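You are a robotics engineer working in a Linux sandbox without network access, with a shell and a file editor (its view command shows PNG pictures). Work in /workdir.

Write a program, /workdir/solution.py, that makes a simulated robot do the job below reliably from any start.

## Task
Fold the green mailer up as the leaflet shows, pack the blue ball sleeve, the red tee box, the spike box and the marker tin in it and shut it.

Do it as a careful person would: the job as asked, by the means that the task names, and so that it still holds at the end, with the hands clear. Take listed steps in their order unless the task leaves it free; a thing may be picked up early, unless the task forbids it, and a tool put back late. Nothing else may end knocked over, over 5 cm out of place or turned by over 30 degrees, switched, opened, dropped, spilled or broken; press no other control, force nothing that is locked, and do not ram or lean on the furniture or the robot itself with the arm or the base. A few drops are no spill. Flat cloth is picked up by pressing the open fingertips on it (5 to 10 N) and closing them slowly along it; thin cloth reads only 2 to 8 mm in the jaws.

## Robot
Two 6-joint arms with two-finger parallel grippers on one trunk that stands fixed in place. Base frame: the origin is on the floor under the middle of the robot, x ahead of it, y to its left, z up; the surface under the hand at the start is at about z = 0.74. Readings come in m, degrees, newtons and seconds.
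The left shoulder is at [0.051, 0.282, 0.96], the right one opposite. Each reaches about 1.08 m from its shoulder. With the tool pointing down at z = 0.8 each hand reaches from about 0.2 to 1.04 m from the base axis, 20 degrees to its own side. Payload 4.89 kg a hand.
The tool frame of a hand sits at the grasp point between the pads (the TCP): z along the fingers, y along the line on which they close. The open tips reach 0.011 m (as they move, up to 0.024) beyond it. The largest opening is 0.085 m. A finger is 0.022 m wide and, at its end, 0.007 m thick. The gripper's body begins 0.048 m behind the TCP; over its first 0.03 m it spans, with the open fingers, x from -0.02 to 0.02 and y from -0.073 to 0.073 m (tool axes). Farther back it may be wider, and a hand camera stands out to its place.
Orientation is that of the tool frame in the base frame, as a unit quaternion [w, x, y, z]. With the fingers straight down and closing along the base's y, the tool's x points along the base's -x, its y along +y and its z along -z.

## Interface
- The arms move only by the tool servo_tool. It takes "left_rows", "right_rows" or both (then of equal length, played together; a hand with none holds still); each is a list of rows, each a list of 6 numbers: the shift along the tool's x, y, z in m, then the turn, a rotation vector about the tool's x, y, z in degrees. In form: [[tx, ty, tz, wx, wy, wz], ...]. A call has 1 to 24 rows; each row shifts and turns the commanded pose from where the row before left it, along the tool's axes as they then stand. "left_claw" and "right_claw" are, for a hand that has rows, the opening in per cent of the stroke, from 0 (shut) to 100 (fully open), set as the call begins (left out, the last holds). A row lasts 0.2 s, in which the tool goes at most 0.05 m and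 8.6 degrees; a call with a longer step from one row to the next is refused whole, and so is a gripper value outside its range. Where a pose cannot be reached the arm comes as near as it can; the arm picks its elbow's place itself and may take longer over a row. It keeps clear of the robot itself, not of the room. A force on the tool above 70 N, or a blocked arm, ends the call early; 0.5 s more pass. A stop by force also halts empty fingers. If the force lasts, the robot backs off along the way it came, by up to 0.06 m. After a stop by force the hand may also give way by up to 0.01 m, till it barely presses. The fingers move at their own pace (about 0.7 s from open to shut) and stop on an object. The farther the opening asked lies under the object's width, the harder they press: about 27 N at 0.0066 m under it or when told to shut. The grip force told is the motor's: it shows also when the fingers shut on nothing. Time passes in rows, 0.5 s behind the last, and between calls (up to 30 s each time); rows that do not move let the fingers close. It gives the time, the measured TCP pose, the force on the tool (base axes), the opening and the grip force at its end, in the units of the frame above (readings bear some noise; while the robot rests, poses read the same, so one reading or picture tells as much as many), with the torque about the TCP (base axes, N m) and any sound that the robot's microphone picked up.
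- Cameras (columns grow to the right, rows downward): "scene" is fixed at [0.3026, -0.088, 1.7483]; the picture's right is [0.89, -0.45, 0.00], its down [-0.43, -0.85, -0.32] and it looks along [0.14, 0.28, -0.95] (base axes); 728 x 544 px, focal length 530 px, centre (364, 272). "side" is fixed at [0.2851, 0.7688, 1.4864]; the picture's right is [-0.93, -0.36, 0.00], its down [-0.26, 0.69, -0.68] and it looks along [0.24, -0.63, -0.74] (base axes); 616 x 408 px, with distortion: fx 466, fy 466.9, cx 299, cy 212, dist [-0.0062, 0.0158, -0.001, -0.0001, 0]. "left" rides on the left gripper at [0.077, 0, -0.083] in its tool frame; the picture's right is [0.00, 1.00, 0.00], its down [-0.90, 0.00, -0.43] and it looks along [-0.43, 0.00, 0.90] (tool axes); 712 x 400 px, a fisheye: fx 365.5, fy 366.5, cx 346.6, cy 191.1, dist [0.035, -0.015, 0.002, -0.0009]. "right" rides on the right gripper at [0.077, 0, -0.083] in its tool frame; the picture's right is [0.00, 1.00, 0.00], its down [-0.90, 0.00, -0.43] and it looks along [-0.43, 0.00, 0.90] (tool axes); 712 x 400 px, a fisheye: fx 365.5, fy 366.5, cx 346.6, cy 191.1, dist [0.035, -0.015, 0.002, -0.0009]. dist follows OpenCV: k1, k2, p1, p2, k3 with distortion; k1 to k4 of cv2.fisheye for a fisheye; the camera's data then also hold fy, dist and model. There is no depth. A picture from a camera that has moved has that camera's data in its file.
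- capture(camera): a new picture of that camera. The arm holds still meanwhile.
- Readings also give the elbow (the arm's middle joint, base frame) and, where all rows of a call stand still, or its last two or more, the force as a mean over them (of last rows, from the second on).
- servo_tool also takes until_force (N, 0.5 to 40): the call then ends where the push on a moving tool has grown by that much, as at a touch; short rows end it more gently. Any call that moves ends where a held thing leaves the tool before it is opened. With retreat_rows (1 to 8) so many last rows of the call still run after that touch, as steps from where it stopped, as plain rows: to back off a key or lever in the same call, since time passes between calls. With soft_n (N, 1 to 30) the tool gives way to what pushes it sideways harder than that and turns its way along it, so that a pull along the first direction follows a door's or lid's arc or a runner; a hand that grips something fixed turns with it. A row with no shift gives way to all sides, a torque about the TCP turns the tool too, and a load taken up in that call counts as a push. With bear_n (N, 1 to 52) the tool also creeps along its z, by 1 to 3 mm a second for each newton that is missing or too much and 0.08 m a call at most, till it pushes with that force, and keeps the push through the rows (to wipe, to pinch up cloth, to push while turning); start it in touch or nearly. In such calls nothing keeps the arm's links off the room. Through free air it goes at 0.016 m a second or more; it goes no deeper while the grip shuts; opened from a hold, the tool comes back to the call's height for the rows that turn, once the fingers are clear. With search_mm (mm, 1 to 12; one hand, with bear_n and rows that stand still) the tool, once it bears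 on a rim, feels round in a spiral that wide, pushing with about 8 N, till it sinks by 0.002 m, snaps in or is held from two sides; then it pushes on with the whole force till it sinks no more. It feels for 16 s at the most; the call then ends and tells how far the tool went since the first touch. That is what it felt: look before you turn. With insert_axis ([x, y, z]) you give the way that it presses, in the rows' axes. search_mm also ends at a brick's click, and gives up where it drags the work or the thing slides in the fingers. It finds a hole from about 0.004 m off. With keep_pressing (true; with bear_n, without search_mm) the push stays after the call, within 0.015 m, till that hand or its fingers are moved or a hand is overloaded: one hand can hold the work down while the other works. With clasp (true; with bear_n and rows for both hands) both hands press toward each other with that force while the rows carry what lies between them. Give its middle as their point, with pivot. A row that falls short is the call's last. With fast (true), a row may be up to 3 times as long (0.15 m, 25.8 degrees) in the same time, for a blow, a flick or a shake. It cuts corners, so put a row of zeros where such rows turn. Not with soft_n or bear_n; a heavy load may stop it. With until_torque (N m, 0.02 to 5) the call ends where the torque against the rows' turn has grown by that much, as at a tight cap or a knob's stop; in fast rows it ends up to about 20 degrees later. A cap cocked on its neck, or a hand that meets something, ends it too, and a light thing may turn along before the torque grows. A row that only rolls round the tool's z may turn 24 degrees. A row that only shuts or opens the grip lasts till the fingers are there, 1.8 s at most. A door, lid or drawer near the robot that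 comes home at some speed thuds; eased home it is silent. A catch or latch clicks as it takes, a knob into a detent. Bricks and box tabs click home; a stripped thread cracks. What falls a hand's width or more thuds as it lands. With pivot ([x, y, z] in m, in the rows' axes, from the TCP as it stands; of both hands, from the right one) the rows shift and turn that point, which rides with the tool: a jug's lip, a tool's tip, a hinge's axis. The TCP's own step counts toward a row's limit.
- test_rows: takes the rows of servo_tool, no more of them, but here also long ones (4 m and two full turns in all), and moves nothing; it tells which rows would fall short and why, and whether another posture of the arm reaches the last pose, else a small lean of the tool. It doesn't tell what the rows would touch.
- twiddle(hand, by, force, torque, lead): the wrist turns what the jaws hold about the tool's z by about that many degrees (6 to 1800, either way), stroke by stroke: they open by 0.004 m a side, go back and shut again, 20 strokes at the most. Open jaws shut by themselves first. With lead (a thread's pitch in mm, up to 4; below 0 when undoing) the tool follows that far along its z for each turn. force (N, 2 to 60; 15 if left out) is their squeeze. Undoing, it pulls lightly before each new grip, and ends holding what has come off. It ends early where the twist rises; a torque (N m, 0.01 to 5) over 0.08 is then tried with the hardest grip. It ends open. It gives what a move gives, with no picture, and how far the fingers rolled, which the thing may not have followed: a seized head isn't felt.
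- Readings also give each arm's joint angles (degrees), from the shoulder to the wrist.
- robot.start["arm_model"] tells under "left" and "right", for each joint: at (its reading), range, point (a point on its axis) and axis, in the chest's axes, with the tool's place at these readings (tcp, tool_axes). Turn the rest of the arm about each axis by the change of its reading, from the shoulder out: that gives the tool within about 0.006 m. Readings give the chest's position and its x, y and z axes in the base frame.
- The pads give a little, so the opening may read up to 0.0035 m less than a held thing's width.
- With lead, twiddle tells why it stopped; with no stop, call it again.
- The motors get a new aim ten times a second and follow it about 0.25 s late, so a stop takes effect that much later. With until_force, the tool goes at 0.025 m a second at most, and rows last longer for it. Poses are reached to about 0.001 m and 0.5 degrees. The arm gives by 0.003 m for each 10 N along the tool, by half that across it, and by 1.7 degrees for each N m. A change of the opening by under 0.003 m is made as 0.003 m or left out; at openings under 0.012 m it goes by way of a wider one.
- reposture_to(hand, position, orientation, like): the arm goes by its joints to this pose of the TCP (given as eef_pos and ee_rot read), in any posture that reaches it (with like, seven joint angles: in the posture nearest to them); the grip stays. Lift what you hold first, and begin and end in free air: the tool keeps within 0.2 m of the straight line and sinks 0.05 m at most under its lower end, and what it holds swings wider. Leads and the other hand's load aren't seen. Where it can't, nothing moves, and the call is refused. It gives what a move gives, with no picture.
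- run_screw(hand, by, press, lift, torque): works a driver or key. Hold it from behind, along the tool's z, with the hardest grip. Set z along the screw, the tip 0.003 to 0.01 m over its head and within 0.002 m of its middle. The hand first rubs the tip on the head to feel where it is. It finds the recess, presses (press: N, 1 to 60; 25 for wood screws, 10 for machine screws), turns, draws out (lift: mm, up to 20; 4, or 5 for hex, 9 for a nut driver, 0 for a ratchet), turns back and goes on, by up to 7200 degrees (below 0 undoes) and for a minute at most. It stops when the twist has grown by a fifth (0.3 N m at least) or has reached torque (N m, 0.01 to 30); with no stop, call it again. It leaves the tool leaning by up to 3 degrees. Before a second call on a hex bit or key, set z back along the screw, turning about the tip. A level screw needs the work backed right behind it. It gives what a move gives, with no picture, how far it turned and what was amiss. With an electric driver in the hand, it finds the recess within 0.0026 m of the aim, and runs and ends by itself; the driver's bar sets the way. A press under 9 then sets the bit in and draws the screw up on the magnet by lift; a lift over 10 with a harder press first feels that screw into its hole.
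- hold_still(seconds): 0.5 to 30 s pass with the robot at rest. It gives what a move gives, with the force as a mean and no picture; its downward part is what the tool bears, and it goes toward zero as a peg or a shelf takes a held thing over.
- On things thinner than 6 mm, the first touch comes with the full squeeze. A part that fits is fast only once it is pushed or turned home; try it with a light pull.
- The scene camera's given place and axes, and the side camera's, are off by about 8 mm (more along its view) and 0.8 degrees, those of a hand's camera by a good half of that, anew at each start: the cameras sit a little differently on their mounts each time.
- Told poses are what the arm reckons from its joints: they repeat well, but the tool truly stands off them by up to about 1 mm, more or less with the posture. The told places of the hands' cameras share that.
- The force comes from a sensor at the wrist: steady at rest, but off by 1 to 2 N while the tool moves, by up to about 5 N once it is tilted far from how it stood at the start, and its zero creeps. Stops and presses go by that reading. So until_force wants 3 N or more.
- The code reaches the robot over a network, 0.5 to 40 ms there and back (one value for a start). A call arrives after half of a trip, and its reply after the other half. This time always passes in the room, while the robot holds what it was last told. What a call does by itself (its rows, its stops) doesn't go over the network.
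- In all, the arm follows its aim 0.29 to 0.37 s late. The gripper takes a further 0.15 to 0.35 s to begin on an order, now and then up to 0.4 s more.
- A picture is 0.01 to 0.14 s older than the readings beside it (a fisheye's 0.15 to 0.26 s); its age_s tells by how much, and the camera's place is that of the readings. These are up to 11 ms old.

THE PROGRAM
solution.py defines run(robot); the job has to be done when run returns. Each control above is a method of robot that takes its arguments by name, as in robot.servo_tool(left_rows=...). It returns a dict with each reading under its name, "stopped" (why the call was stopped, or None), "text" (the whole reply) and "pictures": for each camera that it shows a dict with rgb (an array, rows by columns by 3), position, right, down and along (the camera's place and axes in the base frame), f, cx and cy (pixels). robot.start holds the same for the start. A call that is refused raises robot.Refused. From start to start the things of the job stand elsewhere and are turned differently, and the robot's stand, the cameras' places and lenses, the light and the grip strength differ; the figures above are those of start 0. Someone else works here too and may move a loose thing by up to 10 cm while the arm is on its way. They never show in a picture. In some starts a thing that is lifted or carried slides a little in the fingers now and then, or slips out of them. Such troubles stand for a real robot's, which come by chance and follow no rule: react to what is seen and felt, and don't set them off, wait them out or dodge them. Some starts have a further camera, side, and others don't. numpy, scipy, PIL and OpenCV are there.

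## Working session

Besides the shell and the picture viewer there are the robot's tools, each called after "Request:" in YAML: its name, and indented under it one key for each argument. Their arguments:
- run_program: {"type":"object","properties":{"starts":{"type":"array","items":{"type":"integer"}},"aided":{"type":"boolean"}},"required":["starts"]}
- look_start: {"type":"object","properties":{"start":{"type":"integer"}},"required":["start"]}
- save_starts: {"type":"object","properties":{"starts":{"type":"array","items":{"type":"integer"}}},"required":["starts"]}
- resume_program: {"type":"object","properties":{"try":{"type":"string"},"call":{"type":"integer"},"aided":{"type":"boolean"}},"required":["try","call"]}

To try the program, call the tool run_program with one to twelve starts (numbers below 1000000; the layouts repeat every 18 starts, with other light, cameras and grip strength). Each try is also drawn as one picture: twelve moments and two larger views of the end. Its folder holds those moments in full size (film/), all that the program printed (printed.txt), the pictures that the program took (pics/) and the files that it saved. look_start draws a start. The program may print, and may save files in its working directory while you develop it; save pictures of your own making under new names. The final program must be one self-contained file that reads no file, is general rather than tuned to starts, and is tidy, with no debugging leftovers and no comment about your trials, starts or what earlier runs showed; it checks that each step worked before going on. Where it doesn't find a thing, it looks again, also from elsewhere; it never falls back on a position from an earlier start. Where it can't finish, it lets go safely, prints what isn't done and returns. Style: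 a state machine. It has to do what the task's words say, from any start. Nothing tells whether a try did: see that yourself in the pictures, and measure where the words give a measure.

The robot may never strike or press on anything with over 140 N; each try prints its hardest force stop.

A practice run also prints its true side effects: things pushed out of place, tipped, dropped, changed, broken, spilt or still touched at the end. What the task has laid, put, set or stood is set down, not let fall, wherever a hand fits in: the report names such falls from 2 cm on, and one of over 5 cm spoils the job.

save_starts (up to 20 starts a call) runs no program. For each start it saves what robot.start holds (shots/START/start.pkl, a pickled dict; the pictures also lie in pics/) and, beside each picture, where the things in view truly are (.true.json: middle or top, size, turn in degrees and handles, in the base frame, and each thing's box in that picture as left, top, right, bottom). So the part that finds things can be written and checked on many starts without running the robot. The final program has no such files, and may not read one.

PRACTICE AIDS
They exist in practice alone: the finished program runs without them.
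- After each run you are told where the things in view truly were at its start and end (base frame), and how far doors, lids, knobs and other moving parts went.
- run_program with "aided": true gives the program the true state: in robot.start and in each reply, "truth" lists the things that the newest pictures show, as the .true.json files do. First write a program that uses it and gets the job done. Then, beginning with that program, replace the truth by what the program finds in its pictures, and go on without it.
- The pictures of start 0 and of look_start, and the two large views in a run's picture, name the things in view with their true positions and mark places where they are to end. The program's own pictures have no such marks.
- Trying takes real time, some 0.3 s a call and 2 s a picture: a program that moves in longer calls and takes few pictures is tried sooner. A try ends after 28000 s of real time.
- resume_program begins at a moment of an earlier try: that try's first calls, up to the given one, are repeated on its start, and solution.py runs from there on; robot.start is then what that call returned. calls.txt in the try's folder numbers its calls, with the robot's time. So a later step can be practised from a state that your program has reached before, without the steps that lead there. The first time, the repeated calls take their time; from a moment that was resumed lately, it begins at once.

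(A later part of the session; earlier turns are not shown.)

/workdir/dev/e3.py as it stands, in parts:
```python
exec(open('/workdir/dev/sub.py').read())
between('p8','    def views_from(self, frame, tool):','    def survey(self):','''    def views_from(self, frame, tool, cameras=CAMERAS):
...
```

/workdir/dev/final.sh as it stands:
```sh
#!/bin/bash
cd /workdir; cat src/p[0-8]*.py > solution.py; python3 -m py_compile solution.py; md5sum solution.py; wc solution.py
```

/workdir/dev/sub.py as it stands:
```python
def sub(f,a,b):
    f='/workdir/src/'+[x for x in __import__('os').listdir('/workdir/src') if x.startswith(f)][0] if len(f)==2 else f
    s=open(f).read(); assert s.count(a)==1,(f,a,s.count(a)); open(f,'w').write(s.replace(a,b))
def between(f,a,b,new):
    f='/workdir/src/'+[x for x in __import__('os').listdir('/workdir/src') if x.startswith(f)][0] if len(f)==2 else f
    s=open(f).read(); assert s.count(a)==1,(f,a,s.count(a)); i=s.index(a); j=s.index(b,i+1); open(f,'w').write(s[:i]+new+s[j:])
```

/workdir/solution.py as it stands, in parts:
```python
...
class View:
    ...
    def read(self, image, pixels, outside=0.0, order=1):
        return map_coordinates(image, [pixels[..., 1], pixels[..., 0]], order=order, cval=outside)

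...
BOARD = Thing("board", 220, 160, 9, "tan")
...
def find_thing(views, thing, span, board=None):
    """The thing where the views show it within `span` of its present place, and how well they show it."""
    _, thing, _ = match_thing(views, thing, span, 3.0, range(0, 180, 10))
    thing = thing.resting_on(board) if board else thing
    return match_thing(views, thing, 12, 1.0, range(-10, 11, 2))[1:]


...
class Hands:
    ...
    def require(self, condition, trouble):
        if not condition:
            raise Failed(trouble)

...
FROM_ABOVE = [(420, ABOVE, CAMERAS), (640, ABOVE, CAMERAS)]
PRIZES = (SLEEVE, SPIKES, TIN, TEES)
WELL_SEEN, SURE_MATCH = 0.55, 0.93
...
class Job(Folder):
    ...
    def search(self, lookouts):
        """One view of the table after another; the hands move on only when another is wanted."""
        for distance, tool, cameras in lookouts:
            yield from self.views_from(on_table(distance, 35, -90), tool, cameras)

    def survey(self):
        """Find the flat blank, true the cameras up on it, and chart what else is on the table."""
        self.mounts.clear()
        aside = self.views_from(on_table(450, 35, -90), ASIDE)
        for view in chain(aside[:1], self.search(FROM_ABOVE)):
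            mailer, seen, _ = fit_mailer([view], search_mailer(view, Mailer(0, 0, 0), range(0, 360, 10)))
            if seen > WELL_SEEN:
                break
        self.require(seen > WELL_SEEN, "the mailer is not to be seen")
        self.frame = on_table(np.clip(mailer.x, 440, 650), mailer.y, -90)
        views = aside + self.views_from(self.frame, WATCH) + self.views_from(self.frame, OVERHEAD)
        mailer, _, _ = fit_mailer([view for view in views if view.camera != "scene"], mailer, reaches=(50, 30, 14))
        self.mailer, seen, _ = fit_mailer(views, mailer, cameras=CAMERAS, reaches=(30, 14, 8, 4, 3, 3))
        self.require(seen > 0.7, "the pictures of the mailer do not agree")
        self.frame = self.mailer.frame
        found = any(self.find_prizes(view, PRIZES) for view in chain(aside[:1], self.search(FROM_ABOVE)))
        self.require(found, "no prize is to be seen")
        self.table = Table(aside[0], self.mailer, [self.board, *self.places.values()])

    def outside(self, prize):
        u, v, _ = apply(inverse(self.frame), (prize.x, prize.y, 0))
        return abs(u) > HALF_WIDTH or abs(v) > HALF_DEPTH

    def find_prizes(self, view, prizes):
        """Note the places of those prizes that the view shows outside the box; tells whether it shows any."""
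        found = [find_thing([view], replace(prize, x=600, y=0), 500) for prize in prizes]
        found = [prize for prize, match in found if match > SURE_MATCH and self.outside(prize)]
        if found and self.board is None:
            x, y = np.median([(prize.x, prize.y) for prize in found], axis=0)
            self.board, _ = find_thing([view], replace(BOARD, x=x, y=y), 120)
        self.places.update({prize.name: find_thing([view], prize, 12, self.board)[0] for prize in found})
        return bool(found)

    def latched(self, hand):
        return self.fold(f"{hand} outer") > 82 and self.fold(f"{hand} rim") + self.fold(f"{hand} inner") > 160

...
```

Request:
run_program:
  starts: [226,221]
  aided: true

```text
start 226: the program ran to its end; ended at 44 s after 45 calls; force stops 0; side effects: none; picture: runs/080_start226/film.png
truly, at the start (base frame, m): green mailer middle [0.714, 0.184, 0.741], turned -117.0 degrees; blue ball sleeve middle [0.801, -0.135, 0.772], turned -75.0 degrees; green mailer inside top [0.717, 0.182, 0.743], turned -117.0 degrees; red tee box middle [0.726, -0.155, 0.76], turned -75.0 degrees; spike box middle [0.64, -0.131, 0.762], turned -75.0 degrees; marker tin middle [0.663, -0.219, 0.759], turned -75.0 degrees; green mailer front wall middle [0.634, 0.225, 0.741], turned to 0.0 degrees (shut 90.0, open 0.0); green mailer left front ear middle [0.69, 0.334, 0.741], turned to -0.0 degrees (shut 90.0, open 0.0); green mailer left outer wall middle [0.774, 0.304, 0.741], turned to -0.0 degrees (shut 90.0, open 0.0); green mailer left wall top middle [0.791, 0.337, 0.741], turned to 0.0 degrees (shut 90.0, open 0.0); green mailer right front ear middle [0.579, 0.115, 0.741], turned to -0.0 degrees (shut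 90.0, open 0.0); green mailer left inner wall middle [0.807, 0.369, 0.741], turned to 0.0 degrees (shut 90.0, open 0.0); green mailer back wall middle [0.794, 0.143, 0.741], turned to -0.0 degrees (shut 90.0, open 0.0); green mailer left back ear middle [0.848, 0.253, 0.741], turned to 0.0 degrees (shut 90.0, open 0.0); green mailer right outer wall middle [0.653, 0.064, 0.741], turned to -0.0 degrees (shut 90.0, open 0.0); prize goods board middle [0.726, -0.155, 0.744], turned -75.0 degrees
truly, at the end (base frame, m): green mailer middle [0.714, 0.184, 0.741], turned -117.0 degrees; blue ball sleeve middle [0.801, -0.135, 0.772], turned -75.0 degrees; green mailer inside top [0.717, 0.182, 0.743], turned -117.0 degrees; red tee box middle [0.726, -0.155, 0.76], turned -75.0 degrees; spike box middle [0.64, -0.131, 0.762], turned -75.0 degrees; marker tin middle [0.663, -0.219, 0.759], turned -75.0 degrees; green mailer left inner wall middle [0.807, 0.369, 0.741], turned to 0.0 degrees (shut 90.0, open 0.0); green mailer right inner wall middle [0.62, -0.001, 0.741], turned to 0.0 degrees (shut 90.0, open 0.0); green mailer left wall top middle [0.791, 0.337, 0.741], turned to 0.0 degrees (shut 90.0, open 0.0); green mailer right wall top middle [0.636, 0.031, 0.741], turned to 0.0 degrees (shut 90.0, open 0.0); green mailer right outer wall middle [0.653, 0.064, 0.741], turned to -0.0 degrees (shut 90.0, open 0.0); green mailer left outer wall middle [0.774, 0.304, 0.741], turned to -0.0 degrees (shut 90.0, open 0.0); green mailer left front ear middle [0.69, 0.334, 0.741], turned to -0.0 degrees (shut 90.0, open 0.0); green mailer right front ear middle [0.579, 0.115, 0.741], turned to -0.0 degrees (shut 90.0, open 0.0); green mailer right back ear middle [0.737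, 0.035, 0.741], turned to 0.0 degrees (shut 90.0, open 0.0); green mailer left back ear middle [0.848, 0.253, 0.741], turned to 0.0 degrees (shut 90.0, open 0.0)
truly, parts that move: green mailer front wall turns from 90 (shut) to 0 (open) degrees: 0 at the start, 0 to 0 on the way, 0 at the end; green mailer left front ear turns from 90 (shut) to 0 (open) degrees: -0 at the start, -0 to -0 on the way, -0 at the end; green mailer left outer wall turns from 90 (shut) to 0 (open) degrees: -0 at the start, -0 to -0 on the way, -0 at the end; green mailer left wall top turns from 90 (shut) to 0 (open) degrees: 0 at the start, 0 to 0 on the way, 0 at the end; green mailer right front ear turns from 90 (shut) to 0 (open) degrees: -0 at the start, -0 to -0 on the way, -0 at the end; green mailer left inner wall turns from 90 (shut) to 0 (open) degrees: 0 at the start, 0 to 0 on the way, 0 at the end; green mailer back wall turns from 90 (shut) to 0 (open) degrees: -0 at the start, -0 to -0 on the way, -0 at the end; green mailer left back ear turns from 90 (shut) to 0 (open) degrees: 0 at the start, 0 to 0 on the way, 0 at the end

start 221: the program ran to its end; ended at 43 s after 45 calls; force stops 0; side effects: none; picture: runs/080_start221/film.png
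truly, at the start (base frame, m): green mailer middle [0.448, 0.218, 0.741], turned -102.0 degrees; blue ball sleeve middle [0.356, -0.271, 0.772], turned 88.0 degrees; green mailer inside top [0.452, 0.217, 0.743], turned -102.0 degrees; red tee box middle [0.434, -0.274, 0.76], turned 88.0 degrees; spike box middle [0.509, -0.322, 0.762], turned 88.0 degrees; marker tin middle [0.512, -0.231, 0.759], turned 88.0 degrees; green mailer lid middle [0.623, 0.182, 0.741], turned to -0.0 degrees (shut 90.0, open 0.0); green mailer tuck flap middle [0.706, 0.165, 0.741], turned to -0.0 degrees (shut 90.0, open 0.0); green mailer left lid wing middle [0.646, 0.294, 0.741], turned to 0.0 degrees (shut 90.0, open 0.0); green mailer back wall middle [0.537, 0.2, 0.741], turned to -0.0 degrees (shut 90.0, open 0.0); green mailer left back ear middle [0.56, 0.32, 0.741], turned to 0.0 degrees (shut 90.0, open 0.0); green mailer right lid wing middle [0.6, 0.07, 0.741], turned to 0.0 degrees (shut 90.0, open 0.0); green mailer right back ear middle [0.511, 0.08, 0.741], turned to 0.0 degrees (shut 90.0, open 0.0); green mailer left outer wall middle [0.475, 0.35, 0.741], turned to -0.0 degrees (shut 90.0, open 0.0); green mailer left wall top middle [0.483, 0.386, 0.741], turned to 0.0 degrees (shut 90.0, open 0.0); green mailer left inner wall middle [0.49, 0.421, 0.741], turned to 0.0 degrees (shut 90.0, open 0.0)
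truly, at the end (base frame, m): green mailer middle [0.448, 0.218, 0.741], turned -102.0 degrees; blue ball sleeve middle [0.356, -0.271, 0.772], turned 88.0 degrees; green mailer inside top [0.452, 0.217, 0.743], turned -102.0 degrees; red tee box middle [0.434, -0.274, 0.76], turned 88.0 degrees; spike box middle [0.509, -0.322, 0.762], turned 88.0 degrees; marker tin middle [0.512, -0.231, 0.759], turned 88.0 degrees; green mailer left inner wall middle [0.49, 0.421, 0.741], turned to 0.0 degrees (shut 90.0, open 0.0); green mailer right inner wall middle [0.407, 0.015, 0.741], turned to 0.0 degrees (shut 90.0, open 0.0); green mailer left wall top middle [0.483, 0.386, 0.741], turned to 0.0 degrees (shut 90.0, open 0.0); green mailer right wall top middle [0.414, 0.05, 0.741], turned to 0.0 degrees (shut 90.0, open 0.0); green mailer right outer wall middle [0.421, 0.086, 0.741], turned to -0.0 degrees (shut 90.0, open 0.0); green mailer left outer wall middle [0.475, 0.35, 0.741], turned to -0.0 degrees (shut 90.0, open 0.0); green mailer right front ear middle [0.337, 0.116, 0.741], turned to -0.0 degrees (shut 90.0, open 0.0); green mailer left front ear middle [0.386, 0.356, 0.741], turned to -0.0 degrees (shut 90.0, open 0.0); green mailer left back ear middle [0.56, 0.32, 0.741], turned to 0.0 degrees (shut 90.0, open 0.0); green mailer right back ear middle [0.511, 0.08, 0.741], turned to 0.0 degrees (shut 90.0, open 0.0)
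truly, parts that move: green mailer lid turns from 90 (shut) to 0 (open) degrees: -0 at the start, -0 to -0 on the way, -0 at the end; green mailer tuck flap turns from 90 (shut) to 0 (open) degrees: -0 at the start, -0 to -0 on the way, -0 at the end; green mailer left lid wing turns from 90 (shut) to 0 (open) degrees: 0 at the start, 0 to 0 on the way, 0 at the end; green mailer back wall turns from 90 (shut) to 0 (open) degrees: -0 at the start, -0 to -0 on the way, -0 at the end; green mailer left back ear turns from 90 (shut) to 0 (open) degrees: 0 at the start, 0 to 0 on the way, 0 at the end; green mailer right lid wing turns from 90 (shut) to 0 (open) degrees: 0 at the start, 0 to 0 on the way, 0 at the end; green mailer right back ear turns from 90 (shut) to 0 (open) degrees: 0 at the start, 0 to 0 on the way, 0 at the end; green mailer left outer wall turns from 90 (shut) to 0 (open) degrees: -0 at the start, -0 to -0 on the way, -0 at the end
```

```bash
cd /workdir; for s in 226 221; do f=runs/080_start$s/log.txt; grep -v "^#" $f | cut -c1-150 | tr '\n' ';' | sed 's/   //g'; echo; grep "reach\|stopped" $f | cut -c1-200; done
```

```text
SEARCH scene 40 -700 0 0.00;SEARCH scene 40 -700 0 0.00;SEARCH left 724 184 -120 0.69;FIND left ball sleeve 0.48 off 415;FIND left spike box 1.01 off 14;FIND left marker tin 0.50 off 497;FIND left tee box 0.48 off 409;CHART v5 err (-0.6 0.1 0.0) ;mounts {'scene': '(1.3 1.8 -5.3 0.2 -0.2 -0.1)', 'left': '(0.3 -3.8 6.4 0.5 0.2 0.0)', 'right': '(0.8 1.5 -0.0 0.4 0.2 -0.4)'} [('board', 723, -143;dict_keys(['spike box']);FIND left ball sleeve 0.48 off 415;FIND left spike box 1.01 off 14;FIND left marker tin 0.50 off 497;FIND left tee box 0.47 off 409;SEARCH left 720 192 -120 0.99;FIND right ball sleeve 1.40 off 11;FIND right spike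 box 1.13 off 8;FIND right marker tin 1.61 off 8;FIND right tee box 1.35 off 9;SEARCH right 720 188 -120 0.97;FIND left ball sleeve 1.07 off 34;FIND left spike box 1.20 off 12;FIND left marker tin 0.58 off 561;FIND left tee box 0.98 off 9;SEARCH left 720 188 -120 0.98;FIND right ball sleeve 1.29 off 7;FIND right spike box 1.20 off 6;FIND right marker tin 1.71 off 5;FIND right tee box 1.38 off 6;SEARCH right 720 184 -120 0.98;FIND left marker tin 0.50 off 497;FIND right marker tin 1.58 off 8;True;END t44;
SEARCH scene 40 -700 0 0.00;SEARCH scene 40 -700 0 0.00;SEARCH left 444 220 -100 0.62;FIND left ball sleeve 0.51 off 128;FIND left spike box 0.61 off 636;FIND left marker tin 0.58 off 354;FIND left tee box 0.64 off 628;FIND right ball sleeve 1.56 off 5;FIND right spike box 1.30 off 2;FIND right marker tin 1.49 off 4;FIND right tee box 1.47 off 4;CHART v5 err (-0.4 -1.8 -0.3) ;mounts {'scene': '(3.3 -2.6 -7.8 0.1 1.1 0.2)', 'left': '(4.0 -0.0 -5.1 -0.8 -0.3 -0.2)', 'right': '(3.5 5.2 2.9 -0.4 -0.3 0.3)'} [('board', 430, -;dict_keys(['ball sleeve', 'spike box', 'marker tin', 'tee box']);FIND left ball sleeve 0.51 off 128;FIND left spike box 0.61 off 636;FIND left marker tin 0.57 off 354;FIND left tee box 0.64 off 628;SEARCH left 448 216 -100 0.98;FIND right ball sleeve 1.56 off 5;FIND right spike box 1.29 off 2;FIND right marker tin 1.56 off 4;FIND right tee box 1.46 off 4;SEARCH right 444 216 -100 0.98;FIND left ball sleeve 0.51 off 747;FIND left spike box 0.46 off 608;FIND left marker tin 1.03 off 13;FIND left tee box 0.76 off 24;SEARCH left 448 216 -100 0.99;FIND right ball sleeve 1.24 off 8;FIND right spike box 1.32 off 6;FIND right marker tin 1.57 off 6;FIND right tee box 1.46 off 7;SEARCH right 448 216 -100 1.00;FIND left marker tin 0.56 off 353;FIND right marker tin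 1.54 off 4;True;END t43;
```

```bash
cd /workdir; cat > dev/e4.py <<'E'
exec(open('/workdir/dev/sub.py').read())
sub('p8','''        found = any(self.find_prizes(view, PRIZES) for view in chain(aside[:1], self.search(FROM_ABOVE)))
        self.require(found, "no prize is to be seen")
''','''        for view in chain(aside[:1], self.search(FROM_ABOVE)):
            if self.find_prizes(view, PRIZES):
                break
        self.require(self.places, "no prize is to be seen")
''')
between('p8','    def find_prizes(self, view, prizes):','    def latched','''    def find_prizes(self, view, prizes):
        """Note the places of those prizes that the view shows outside the box; tells whether all are known now."""
        found = [find_thing([view], replace(prize, x=600, y=0), 500)
                 for prize in prizes if prize.name not in self.places]
        found = [prize for prize, match in found if match > SURE_MATCH and self.outside(prize)]
        if found and self.board is None:
            x, y = np.median([(prize.x, prize.y) for prize in found], axis=0)
            self.board, _ = find_thing([view], replace(BOARD, x=x, y=y), 120)
        self.places.update({prize.name: find_thing([view], prize, 12, self.board)[0] for prize in found})
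        return all(prize.name in self.places for prize in prizes)

''')
E
python3 dev/e4.py; dev/final.sh; awk 'length>120' solution.py | wc -l; cp -r src dev/src_081; cp solution.py dev/final_081.py; sed -n '/^ASIDE/,/def latched/p' solution.py
```

```text
57ce4bf1e5ee5bddaac4691d83db8c39  solution.py
 1834 10840 90801 solution.py
0
ASIDE = tip_at((480, 0, 330), attitude(0, 30, 0), FULL_OPENING)
ABOVE = tip_at((300, 0, 330), DOWN, FULL_OPENING)
OVERHEAD = tip_at((140, 0, 190), attitude(-80, 8, 0), FULL_OPENING)
CAMERAS = ("scene", "left", "right")
FROM_ASIDE = [(450, ASIDE, ("scene",))]
FROM_ABOVE = [(420, ABOVE, CAMERAS), (640, ABOVE, CAMERAS)]
PRIZES = (SLEEVE, SPIKES, TIN, TEES)
WELL_SEEN, SURE_MATCH = 0.55, 0.93
SLACK = 18  # the fingers open so much wider than the prize that they come down over


class Job(Folder):
    """Adds what takes eyes: finding things, choosing where to work, picking, and getting out of trouble."""

    def __init__(self, robot):
        super().__init__(robot)
        self.mounts, self.places, self.made, self.roomy, self.cramped = {}, {}, set(), set(), Counter()
        self.mailer, self.table, self.board, self.carried = Mailer(450, 35, -90), None, None, None

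    def views(self, cameras=CAMERAS):
        self.wait(0.5)
        tools = self.tools()
        for side in HAND:
            free = not self.holds[side] and np.linalg.norm(self.force(side)) < 4
            if free and np.linalg.norm((tools[side] - self.aims[side])[:3, 3]) > 2:
                self.aims[side] = tools[side]
        return [View(camera, self.robot.capture(camera=camera)["pictures"][camera], tools, self.mounts)
                for camera in cameras]

    def views_from(self, frame, tool, cameras=CAMERAS):
        """Pictures with both hands at that pose of a frame on the table."""
        self.follow({side: [frame @ mirrored(side, tool)] for side in HAND}, dict.fromkeys(HAND, FULL_OPENING))
        return self.views(cameras)

    def search(self, lookouts):
        """One view of the table after another; the hands move on only when another is wanted."""
        for distance, tool, cameras in lookouts:
            yield from self.views_from(on_table(distance, 35, -90), tool, cameras)

    def survey(self):
        """Find the flat blank, true the cameras up on it, and chart what else is on the table."""
        self.mounts.clear()
        aside = self.views_from(on_table(450, 35, -90), ASIDE)
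        for view in chain(aside[:1], self.search(FROM_ABOVE)):
            mailer, seen, _ = fit_mailer([view], search_mailer(view, Mailer(0, 0, 0), range(0, 360, 10)))
            if seen > WELL_SEEN:
                break
        self.require(seen > WELL_SEEN, "the mailer is not to be seen")
        self.frame = on_table(np.clip(mailer.x, 440, 650), mailer.y, -90)
        views = aside + self.views_from(self.frame, WATCH) + self.views_from(self.frame, OVERHEAD)
        mailer, _, _ = fit_mailer([view for view in views if view.camera != "scene"], mailer, reaches=(50, 30, 14))
        self.mailer, seen, _ = fit_mailer(views, mailer, cameras=CAMERAS, reaches=(30, 14, 8, 4, 3, 3))
        self.require(seen > 0.7, "the pictures of the mailer do not agree")
        self.frame = self.mailer.frame
        for view in chain(aside[:1], self.search(FROM_ABOVE)):
            if self.find_prizes(view, PRIZES):
                break
        self.require(self.places, "no prize is to be seen")
        self.table = Table(aside[0], self.mailer, [self.board, *self.places.values()])

    def outside(self, prize):
        u, v, _ = apply(inverse(self.frame), (prize.x, prize.y, 0))
        return abs(u) > HALF_WIDTH or abs(v) > HALF_DEPTH

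    def find_prizes(self, view, prizes):
        """Note the places of those prizes that the view shows outside the box; tells whether all are known now."""
        found = [find_thing([view], replace(prize, x=600, y=0), 500)
                 for prize in prizes if prize.name not in self.places]
        found = [prize for prize, match in found if match > SURE_MATCH and self.outside(prize)]
        if found and self.board is None:
            x, y = np.median([(prize.x, prize.y) for prize in found], axis=0)
            self.board, _ = find_thing([view], replace(BOARD, x=x, y=y), 120)
        self.places.update({prize.name: find_thing([view], prize, 12, self.board)[0] for prize in found})
        return all(prize.name in self.places for prize in prizes)

    def latched(self, hand):
```

Request:
run_program:
  starts: [244,251,241,236,238,240,242,245,249,243,250,247]

```text
start 244: the program ran to its end; ended at 762 s after 474 calls; force stops 0; side effects: none; picture: runs/081_start244/film.png
truly, at the start (base frame, m): green mailer middle [0.713, 0.185, 0.741], turned -117.0 degrees; blue ball sleeve middle [0.801, -0.135, 0.772], turned -75.0 degrees; green mailer inside top [0.717, 0.183, 0.743], turned -117.0 degrees; red tee box middle [0.726, -0.155, 0.76], turned -75.0 degrees; spike box middle [0.64, -0.131, 0.762], turned -75.0 degrees; marker tin middle [0.663, -0.219, 0.759], turned -75.0 degrees; green mailer right front ear middle [0.579, 0.115, 0.741], turned to -0.0 degrees (shut 90.0, open 0.0); green mailer front wall middle [0.633, 0.225, 0.741], turned to 0.0 degrees (shut 90.0, open 0.0); prize goods board middle [0.726, -0.155, 0.744], turned -75.0 degrees; green mailer right outer wall middle [0.653, 0.065, 0.741], turned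 to -0.0 degrees (shut 90.0, open 0.0); green mailer right wall top middle [0.636, 0.032, 0.741], turned to 0.0 degrees (shut 90.0, open 0.0); green mailer right inner wall middle [0.62, -0.001, 0.741], turned to 0.0 degrees (shut 90.0, open 0.0); green mailer left front ear middle [0.69, 0.334, 0.741], turned to -0.0 degrees (shut 90.0, open 0.0); green mailer right back ear middle [0.737, 0.035, 0.741], turned to 0.0 degrees (shut 90.0, open 0.0); green mailer back wall middle [0.794, 0.144, 0.741], turned to -0.0 degrees (shut 90.0, open 0.0); green mailer left outer wall middle [0.774, 0.304, 0.741], turned to -0.0 degrees (shut 90.0, open 0.0)
truly, at the end (base frame, m): green mailer middle [0.624, 0.23, 0.741], turned -106.0 degrees; blue ball sleeve middle [0.654, 0.221, 0.766], turned -106.0 degrees; green mailer inside top [0.628, 0.229, 0.743], turned -106.0 degrees; red tee box middle [0.62, 0.269, 0.78], turned -107.0 degrees; spike box middle [0.616, 0.28, 0.756], turned -105.0 degrees; marker tin middle [0.598, 0.212, 0.753], turned -77.0 degrees; green mailer left wall top middle [0.651, 0.324, 0.808], turned to 92.2 degrees (shut 90.0, open 0.0); green mailer right wall top middle [0.597, 0.136, 0.809], turned to 89.0 degrees (shut 90.0, open 0.0); green mailer left outer wall middle [0.652, 0.327, 0.775], turned to 89.6 degrees (shut 90.0, open 0.0); green mailer right outer wall middle [0.596, 0.133, 0.775], turned to 89.6 degrees (shut 90.0, open 0.0); green mailer left front ear middle [0.621, 0.333, 0.774], turned to 89.5 degrees (shut 90.0, open 0.0); green mailer left lid wing middle [0.65, 0.314, 0.781], turned to 93.7 degrees (shut 90.0, open 0.0); green mailer right front ear middle [0.567, 0.145, 0.774], turned to 89.5 degrees (shut 90.0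, open 0.0); green mailer left inner wall middle [0.65, 0.32, 0.775], turned to 87.2 degrees (shut 90.0, open 0.0); green mailer right lid wing middle [0.601, 0.145, 0.781], turned to 93.4 degrees (shut 90.0, open 0.0); green mailer right inner wall middle [0.598, 0.14, 0.776], turned to 90.4 degrees (shut 90.0, open 0.0)
truly, parts that move: green mailer right front ear turns from 90 (shut) to 0 (open) degrees: -0 at the start, -26.8 to 162.7 on the way, 89.5 at the end; green mailer front wall turns from 90 (shut) to 0 (open) degrees: 0 at the start, -0.1 to 147.7 on the way, 89.4 at the end; green mailer right outer wall turns from 90 (shut) to 0 (open) degrees: -0 at the start, -0.3 to 90.4 on the way, 89.6 at the end; green mailer right wall top turns from 90 (shut) to 0 (open) degrees: 0 at the start, -0.5 to 95.5 on the way, 89 at the end; green mailer right inner wall turns from 90 (shut) to 0 (open) degrees: 0 at the start, 0 to 109.9 on the way, 90.4 at the end; green mailer left front ear turns from 90 (shut) to 0 (open) degrees: -0 at the start, -26.8 to 156.5 on the way, 89.5 at the end; green mailer right back ear turns from 90 (shut) to 0 (open) degrees: 0 at the start, -29.4 to 152.5 on the way, 89.5 at the end; green mailer back wall turns from 90 (shut) to 0 (open) degrees: -0 at the start, -0 to 148.6 on the way, 90.9 at the end
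The mailer is folded, packed and shut.

start 251: the program ran to its end; ended at 788 s after 493 calls; force stops 0; side effects: none; picture: runs/081_start251/film.png
truly, at the start (base frame, m): green mailer middle [0.514, 0.324, 0.741], turned -105.0 degrees; blue ball sleeve middle [0.526, -0.095, 0.772], turned -111.0 degrees; green mailer inside top [0.518, 0.323, 0.743], turned -105.0 degrees; red tee box middle [0.453, -0.067, 0.76], turned -111.0 degrees; spike box middle [0.398, 0.003, 0.762], turned -111.0 degrees; marker tin middle [0.365, -0.082, 0.759], turned -111.0 degrees; green mailer left back ear middle [0.631, 0.42, 0.741], turned to 0.0 degrees (shut 90.0, open 0.0); prize goods board middle [0.453, -0.067, 0.744], turned -111.0 degrees; green mailer left outer wall middle [0.548, 0.454, 0.741], turned to -0.0 degrees (shut 90.0, open 0.0); green mailer left lid wing middle [0.716, 0.389, 0.741], turned to 0.0 degrees (shut 90.0, open 0.0); green mailer back wall middle [0.601, 0.301, 0.741], turned to -0.0 degrees (shut 90.0, open 0.0); green mailer left wall top middle [0.558, 0.49, 0.741], turned to 0.0 degrees (shut 90.0, open 0.0); green mailer left inner wall middle [0.567, 0.525, 0.741], turned to 0.0 degrees (shut 90.0, open 0.0); green mailer lid middle [0.687, 0.278, 0.741], turned to -0.0 degrees (shut 90.0, open 0.0); green mailer left front ear middle [0.46, 0.465, 0.741], turned to -0.0 degrees (shut 90.0, open 0.0); green mailer front wall middle [0.427, 0.347, 0.741], turned to 0.0 degrees (shut 90.0, open 0.0)
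truly, at the end (base frame, m): green mailer middle [0.518, 0.315, 0.741], turned -93.0 degrees; blue ball sleeve middle [0.549, 0.313, 0.766], turned -93.0 degrees; green mailer inside top [0.522, 0.315, 0.743], turned -93.0 degrees; red tee box middle [0.506, 0.351, 0.78], turned -93.0 degrees; spike box middle [0.501, 0.362, 0.756], turned -91.0 degrees; marker tin middle [0.497, 0.292, 0.753], turned -112.0 degrees; green mailer right wall top middle [0.513, 0.217, 0.809], turned to 88.4 degrees (shut 90.0, open 0.0); green mailer left wall top middle [0.522, 0.413, 0.808], turned to 93.0 degrees (shut 90.0, open 0.0); green mailer right outer wall middle [0.513, 0.214, 0.775], turned to 89.6 degrees (shut 90.0, open 0.0); green mailer left outer wall middle [0.522, 0.416, 0.775], turned to 89.6 degrees (shut 90.0, open 0.0); green mailer right lid wing middle [0.515, 0.226, 0.781], turned to 92.2 degrees (shut 90.0, open 0.0); green mailer right front ear middle [0.481, 0.219, 0.774], turned to 89.5 degrees (shut 90.0, open 0.0); green mailer right inner wall middle [0.513, 0.221, 0.776], turned to 91.0 degrees (shut 90.0, open 0.0); green mailer left lid wing middle [0.523, 0.403, 0.781], turned to 92.5 degrees (shut 90.0, open 0.0); green mailer left front ear middle [0.49, 0.414, 0.774], turned to 89.5 degrees (shut 90.0, open 0.0); green mailer left inner wall middle [0.522, 0.409, 0.775], turned to 86.4 degrees (shut 90.0, open 0.0)
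truly, parts that move: green mailer left back ear turns from 90 (shut) to 0 (open) degrees: 0 at the start, -12.8 to 152.4 on the way, 89.5 at the end; green mailer left outer wall turns from 90 (shut) to 0 (open) degrees: -0 at the start, -0.5 to 90 on the way, 89.6 at the end; green mailer left lid wing turns from 90 (shut) to 0 (open) degrees: 0 at the start, 0 to 157.5 on the way, 92.5 at the end; green mailer back wall turns from 90 (shut) to 0 (open) degrees: -0 at the start, -0 to 148.3 on the way, 91 at the end; green mailer left wall top turns from 90 (shut) to 0 (open) degrees: 0 at the start, -0.5 to 94.8 on the way, 93 at the end; green mailer left inner wall turns from 90 (shut) to 0 (open) degrees: 0 at the start, -0.1 to 110.7 on the way, 86.4 at the end; green mailer lid turns from 90 (shut) to 0 (open) degrees: -0 at the start, -47.4 to 91.5 on the way, 91.5 at the end; green mailer left front ear turns from 90 (shut) to 0 (open) degrees: -0 at the start, -27.8 to 160.9 on the way, 89.5 at the end
The mailer is folded, packed and shut.

start 241: the program ran to its end; ended at 794 s after 503 calls; force stops 0; side effects: none; picture: runs/081_start241/film.png
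truly, at the start (base frame, m): green mailer middle [0.51, 0.203, 0.741], turned -98.0 degrees; blue ball sleeve middle [0.462, -0.123, 0.772], turned 3.0 degrees; green mailer inside top [0.514, 0.202, 0.743], turned -98.0 degrees; red tee box middle [0.466, -0.2, 0.76], turned 3.0 degrees; spike box middle [0.424, -0.279, 0.762], turned 3.0 degrees; marker tin middle [0.515, -0.275, 0.759], turned 3.0 degrees; green mailer back wall middle [0.599, 0.19, 0.741], turned to -0.0 degrees (shut 90.0, open 0.0); green mailer right outer wall middle [0.49, 0.07, 0.741], turned to -0.0 degrees (shut 90.0, open 0.0); green mailer right back ear middle [0.58, 0.069, 0.741], turned to 0.0 degrees (shut 90.0, open 0.0); green mailer front wall middle [0.421, 0.216, 0.741], turned to 0.0 degrees (shut 90.0, open 0.0); green mailer right wall top middle [0.485, 0.033, 0.741], turned to 0.0 degrees (shut 90.0, open 0.0); green mailer right front ear middle [0.404, 0.095, 0.741], turned to -0.0 degrees (shut 90.0, open 0.0); green mailer lid middle [0.686, 0.177, 0.741], turned to -0.0 degrees (shut 90.0, open 0.0); green mailer left back ear middle [0.616, 0.311, 0.741], turned to 0.0 degrees (shut 90.0, open 0.0); green mailer left outer wall middle [0.53, 0.336, 0.741], turned to -0.0 degrees (shut 90.0, open 0.0); green mailer right lid wing middle [0.67, 0.064, 0.741], turned to 0.0 degrees (shut 90.0, open 0.0)
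truly, at the end (base frame, m): green mailer middle [0.536, 0.229, 0.741], turned -103.0 degrees; blue ball sleeve middle [0.566, 0.224, 0.766], turned 77.0 degrees; green mailer inside top [0.54, 0.228, 0.743], turned -103.0 degrees; red tee box middle [0.531, 0.268, 0.78], turned 77.0 degrees; spike box middle [0.533, 0.278, 0.756], turned -103.0 degrees; marker tin middle [0.513, 0.209, 0.753], turned 4.0 degrees; green mailer left wall top middle [0.557, 0.325, 0.808], turned to 92.8 degrees (shut 90.0, open 0.0); green mailer right wall top middle [0.514, 0.134, 0.809], turned to 88.8 degrees (shut 90.0, open 0.0); green mailer left outer wall middle [0.558, 0.328, 0.775], turned to 89.6 degrees (shut 90.0, open 0.0); green mailer right outer wall middle [0.514, 0.131, 0.775], turned to 89.6 degrees (shut 90.0, open 0.0); green mailer left lid wing middle [0.557, 0.315, 0.781], turned to 93.6 degrees (shut 90.0, open 0.0); green mailer left front ear middle [0.526, 0.332, 0.774], turned to 89.5 degrees (shut 90.0, open 0.0); green mailer right front ear middle [0.484, 0.141, 0.774], turned to 89.5 degrees (shut 90.0, open 0.0); green mailer left inner wall middle [0.556, 0.321, 0.775], turned to 86.6 degrees (shut 90.0, open 0.0); green mailer right lid wing middle [0.518, 0.142, 0.781], turned to 91.8 degrees (shut 90.0, open 0.0); green mailer right inner wall middle [0.515, 0.138, 0.776], turned to 90.6 degrees (shut 90.0, open 0.0)
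truly, parts that move: green mailer back wall turns from 90 (shut) to 0 (open) degrees: -0 at the start, -0 to 148.2 on the way, 91 at the end; green mailer right outer wall turns from 90 (shut) to 0 (open) degrees: -0 at the start, -0.2 to 90.4 on the way, 89.6 at the end; green mailer right back ear turns from 90 (shut) to 0 (open) degrees: 0 at the start, -27.8 to 154.9 on the way, 89.5 at the end; green mailer front wall turns from 90 (shut) to 0 (open) degrees: 0 at the start, 0 to 148.2 on the way, 89.4 at the end; green mailer right wall top turns from 90 (shut) to 0 (open) degrees: 0 at the start, -0.5 to 97.6 on the way, 88.8 at the end; green mailer right front ear turns from 90 (shut) to 0 (open) degrees: -0 at the start, -27.8 to 161.3 on the way, 89.5 at the end; green mailer lid turns from 90 (shut) to 0 (open) degrees: -0 at the start, -46.4 to 91.5 on the way, 91.5 at the end; green mailer left back ear turns from 90 (shut) to 0 (open) degrees: 0 at the start, -12.7 to 151.3 on the way, 89.5 at the end
spike box: the fingers land on the spike box
The mailer is folded, packed and shut.

start 236: the program ran to its end; ended at 768 s after 493 calls; force stops 0; side effects: none; picture: runs/081_start236/film.png
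truly, at the start (base frame, m): green mailer middle [0.414, 0.205, 0.741], turned -100.0 degrees; blue ball sleeve middle [0.503, -0.124, 0.772], turned -77.0 degrees; green mailer inside top [0.418, 0.205, 0.743], turned -100.0 degrees; red tee box middle [0.427, -0.142, 0.76], turned -77.0 degrees; spike box middle [0.342, -0.116, 0.762], turned -77.0 degrees; marker tin middle [0.363, -0.204, 0.759], turned -77.0 degrees; green mailer lid middle [0.59, 0.174, 0.741], turned to -0.0 degrees (shut 90.0, open 0.0); green mailer left lid wing middle [0.61, 0.287, 0.741], turned to 0.0 degrees (shut 90.0, open 0.0); green mailer back wall middle [0.503, 0.19, 0.741], turned to -0.0 degrees (shut 90.0, open 0.0); green mailer tuck flap middle [0.673, 0.159, 0.741], turned to -0.0 degrees (shut 90.0, open 0.0); green mailer left back ear middle [0.523, 0.311, 0.741], turned to 0.0 degrees (shut 90.0, open 0.0); mailer leaflet middle [0.836, 0.23, 0.873], turned -76.0 degrees; green mailer right lid wing middle [0.57, 0.062, 0.741], turned to 0.0 degrees (shut 90.0, open 0.0); green mailer right back ear middle [0.48, 0.069, 0.741], turned to 0.0 degrees (shut 90.0, open 0.0); green mailer left outer wall middle [0.438, 0.338, 0.741], turned to -0.0 degrees (shut 90.0, open 0.0); green mailer left wall top middle [0.444, 0.374, 0.741], turned to 0.0 degrees (shut 90.0, open 0.0)
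truly, at the end (base frame, m): green mailer middle [0.463, 0.283, 0.741], turned -97.0 degrees; blue ball sleeve middle [0.493, 0.276, 0.766], turned -97.0 degrees; green mailer inside top [0.466, 0.282, 0.743], turned -97.0 degrees; red tee box middle [0.45, 0.32, 0.78], turned -97.0 degrees; spike box middle [0.447, 0.33, 0.756], turned -96.0 degrees; marker tin middle [0.438, 0.26, 0.753], turned -73.0 degrees; green mailer right wall top middle [0.451, 0.186, 0.809], turned to 85.2 degrees (shut 90.0, open 0.0); green mailer left wall top middle [0.474, 0.38, 0.808], turned to 91.3 degrees (shut 90.0, open 0.0); green mailer right outer wall middle [0.45, 0.183, 0.775], turned to 89.6 degrees (shut 90.0, open 0.0); green mailer left outer wall middle [0.475, 0.383, 0.775], turned to 89.6 degrees (shut 90.0, open 0.0); green mailer right front ear middle [0.419, 0.19, 0.774], turned to 89.5 degrees (shut 90.0, open 0.0); green mailer left lid wing middle [0.475, 0.371, 0.781], turned to 91.9 degrees (shut 90.0, open 0.0); green mailer right lid wing middle [0.453, 0.195, 0.781], turned to 92.6 degrees (shut 90.0, open 0.0); green mailer left front ear middle [0.443, 0.384, 0.774], turned to 89.5 degrees (shut 90.0, open 0.0); green mailer right inner wall middle [0.451, 0.19, 0.776], turned to 94.2 degrees (shut 90.0, open 0.0); green mailer left inner wall middle [0.474, 0.376, 0.775], turned to 88.1 degrees (shut 90.0, open 0.0)
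truly, parts that move: green mailer lid turns from 90 (shut) to 0 (open) degrees: -0 at the start, -47 to 91.5 on the way, 91.5 at the end; green mailer left lid wing turns from 90 (shut) to 0 (open) degrees: 0 at the start, 0 to 154.9 on the way, 91.9 at the end; green mailer back wall turns from 90 (shut) to 0 (open) degrees: -0 at the start, -0 to 149.5 on the way, 90.9 at the end; green mailer tuck flap turns from 90 (shut) to 0 (open) degrees: -0 at the start, -38.2 to 118.2 on the way, 88.1 at the end; green mailer left back ear turns from 90 (shut) to 0 (open) degrees: 0 at the start, -15.1 to 150.5 on the way, 89.5 at the end; green mailer right lid wing turns from 90 (shut) to 0 (open) degrees: 0 at the start, -1.9 to 156.2 on the way, 92.6 at the end; green mailer right back ear turns from 90 (shut) to 0 (open) degrees: 0 at the start, -33 to 152.5 on the way, 89.5 at the end; green mailer left outer wall turns from 90 (shut) to 0 (open) degrees: -0 at the start, -0 to 90.4 on the way, 89.6 at the end
The mailer is folded, packed and shut.

start 238: the program ran to its end; ended at 871 s after 555 calls; force stops 0; side effects: none; picture: runs/081_start238/film.png
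truly, at the start (base frame, m): green mailer middle [0.429, 0.252, 0.741], turned -90.0 degrees; blue ball sleeve middle [0.549, -0.045, 0.772], turned -19.0 degrees; green mailer inside top [0.433, 0.252, 0.743], turned -90.0 degrees; red tee box middle [0.524, -0.119, 0.76], turned -19.0 degrees; spike box middle [0.457, -0.178, 0.762], turned -19.0 degrees; marker tin middle [0.543, -0.207, 0.759], turned -19.0 degrees; prize goods board middle [0.524, -0.119, 0.744], turned -19.0 degrees; green mailer lid middle [0.608, 0.253, 0.741], turned to -0.0 degrees (shut 90.0, open 0.0); green mailer back wall middle [0.519, 0.252, 0.741], turned to -0.0 degrees (shut 90.0, open 0.0); green mailer left lid wing middle [0.607, 0.367, 0.741], turned to 0.0 degrees (shut 90.0, open 0.0); green mailer tuck flap middle [0.692, 0.253, 0.741], turned to -0.0 degrees (shut 90.0, open 0.0); green mailer right lid wing middle [0.608, 0.138, 0.741], turned to 0.0 degrees (shut 90.0, open 0.0); green mailer left back ear middle [0.517, 0.375, 0.741], turned to 0.0 degrees (shut 90.0, open 0.0); green mailer right back ear middle [0.518, 0.13, 0.741], turned to 0.0 degrees (shut 90.0, open 0.0); mailer leaflet middle [0.863, 0.317, 0.873], turned -69.0 degrees; green mailer left outer wall middle [0.429, 0.387, 0.741], turned to -0.0 degrees (shut 90.0, open 0.0)
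truly, at the end (base frame, m): green mailer middle [0.492, 0.32, 0.741], turned -93.0 degrees; blue ball sleeve middle [0.522, 0.318, 0.766], turned 87.0 degrees; green mailer inside top [0.496, 0.32, 0.743], turned -93.0 degrees; red tee box middle [0.48, 0.356, 0.78], turned 86.0 degrees; spike box middle [0.476, 0.365, 0.756], turned -93.0 degrees; marker tin middle [0.471, 0.294, 0.753], turned -18.0 degrees; green mailer right wall top middle [0.487, 0.222, 0.809], turned to 87.2 degrees (shut 90.0, open 0.0); green mailer left wall top middle [0.496, 0.418, 0.809], turned to 90.1 degrees (shut 90.0, open 0.0); green mailer left outer wall middle [0.497, 0.421, 0.775], turned to 89.6 degrees (shut 90.0, open 0.0); green mailer right outer wall middle [0.486, 0.219, 0.775], turned to 89.6 degrees (shut 90.0, open 0.0); green mailer left lid wing middle [0.497, 0.408, 0.781], turned to 93.0 degrees (shut 90.0, open 0.0); green mailer right lid wing middle [0.489, 0.232, 0.781], turned to 92.7 degrees (shut 90.0, open 0.0); green mailer right front ear middle [0.455, 0.224, 0.774], turned to 89.5 degrees (shut 90.0, open 0.0); green mailer left front ear middle [0.465, 0.419, 0.774], turned to 89.5 degrees (shut 90.0, open 0.0); green mailer right inner wall middle [0.487, 0.226, 0.776], turned to 92.2 degrees (shut 90.0, open 0.0); green mailer left inner wall middle [0.496, 0.414, 0.776], turned to 89.2 degrees (shut 90.0, open 0.0)
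truly, parts that move: green mailer lid turns from 90 (shut) to 0 (open) degrees: -0 at the start, -47.1 to 91.4 on the way, 91.4 at the end; green mailer back wall turns from 90 (shut) to 0 (open) degrees: -0 at the start, -0 to 148.8 on the way, 91 at the end; green mailer left lid wing turns from 90 (shut) to 0 (open) degrees: 0 at the start, 0 to 156.7 on the way, 93 at the end; green mailer tuck flap turns from 90 (shut) to 0 (open) degrees: -0 at the start, -38.7 to 127 on the way, 88.2 at the end; green mailer right lid wing turns from 90 (shut) to 0 (open) degrees: 0 at the start, 0 to 156.2 on the way, 92.7 at the end; green mailer left back ear turns from 90 (shut) to 0 (open) degrees: 0 at the start, -13.7 to 152.5 on the way, 89.5 at the end; green mailer right back ear turns from 90 (shut) to 0 (open) degrees: 0 at the start, -30.2 to 156.1 on the way, 89.5 at the end; green mailer left outer wall turns from 90 (shut) to 0 (open) degrees: -0 at the start, -0.5 to 90 on the way, 89.6 at the end
crease the back: the mailer has been moved
spike box: the fingers land on the spike box
The mailer is folded, packed and shut.

start 240: the program ran to its end; ended at 763 s after 484 calls; force stops 0; side effects: none; picture: runs/081_start240/film.png
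truly, at the start (base frame, m): green mailer middle [0.471, 0.28, 0.741], turned -88.0 degrees; blue ball sleeve middle [0.587, -0.055, 0.772], turned -59.0 degrees; green mailer inside top [0.475, 0.281, 0.743], turned -88.0 degrees; red tee box middle [0.52, -0.095, 0.76], turned -59.0 degrees; spike box middle [0.431, -0.096, 0.762], turned -59.0 degrees; marker tin middle [0.478, -0.174, 0.759], turned -59.0 degrees; green mailer lid middle [0.649, 0.288, 0.741], turned to -0.0 degrees (shut 90.0, open 0.0); green mailer back wall middle [0.561, 0.284, 0.741], turned to -0.0 degrees (shut 90.0, open 0.0); green mailer tuck flap middle [0.734, 0.291, 0.741], turned to -0.0 degrees (shut 90.0, open 0.0); green mailer right lid wing middle [0.654, 0.173, 0.741], turned to 0.0 degrees (shut 90.0, open 0.0); green mailer left lid wing middle [0.645, 0.402, 0.741], turned to 0.0 degrees (shut 90.0, open 0.0); green mailer right back ear middle [0.565, 0.162, 0.741], turned to 0.0 degrees (shut 90.0, open 0.0); green mailer left back ear middle [0.555, 0.406, 0.741], turned to 0.0 degrees (shut 90.0, open 0.0); green mailer right outer wall middle [0.477, 0.146, 0.741], turned to -0.0 degrees (shut 90.0, open 0.0); green mailer left outer wall middle [0.466, 0.415, 0.741], turned to -0.0 degrees (shut 90.0, open 0.0); green mailer right wall top middle [0.478, 0.109, 0.741], turned to 0.0 degrees (shut 90.0, open 0.0)
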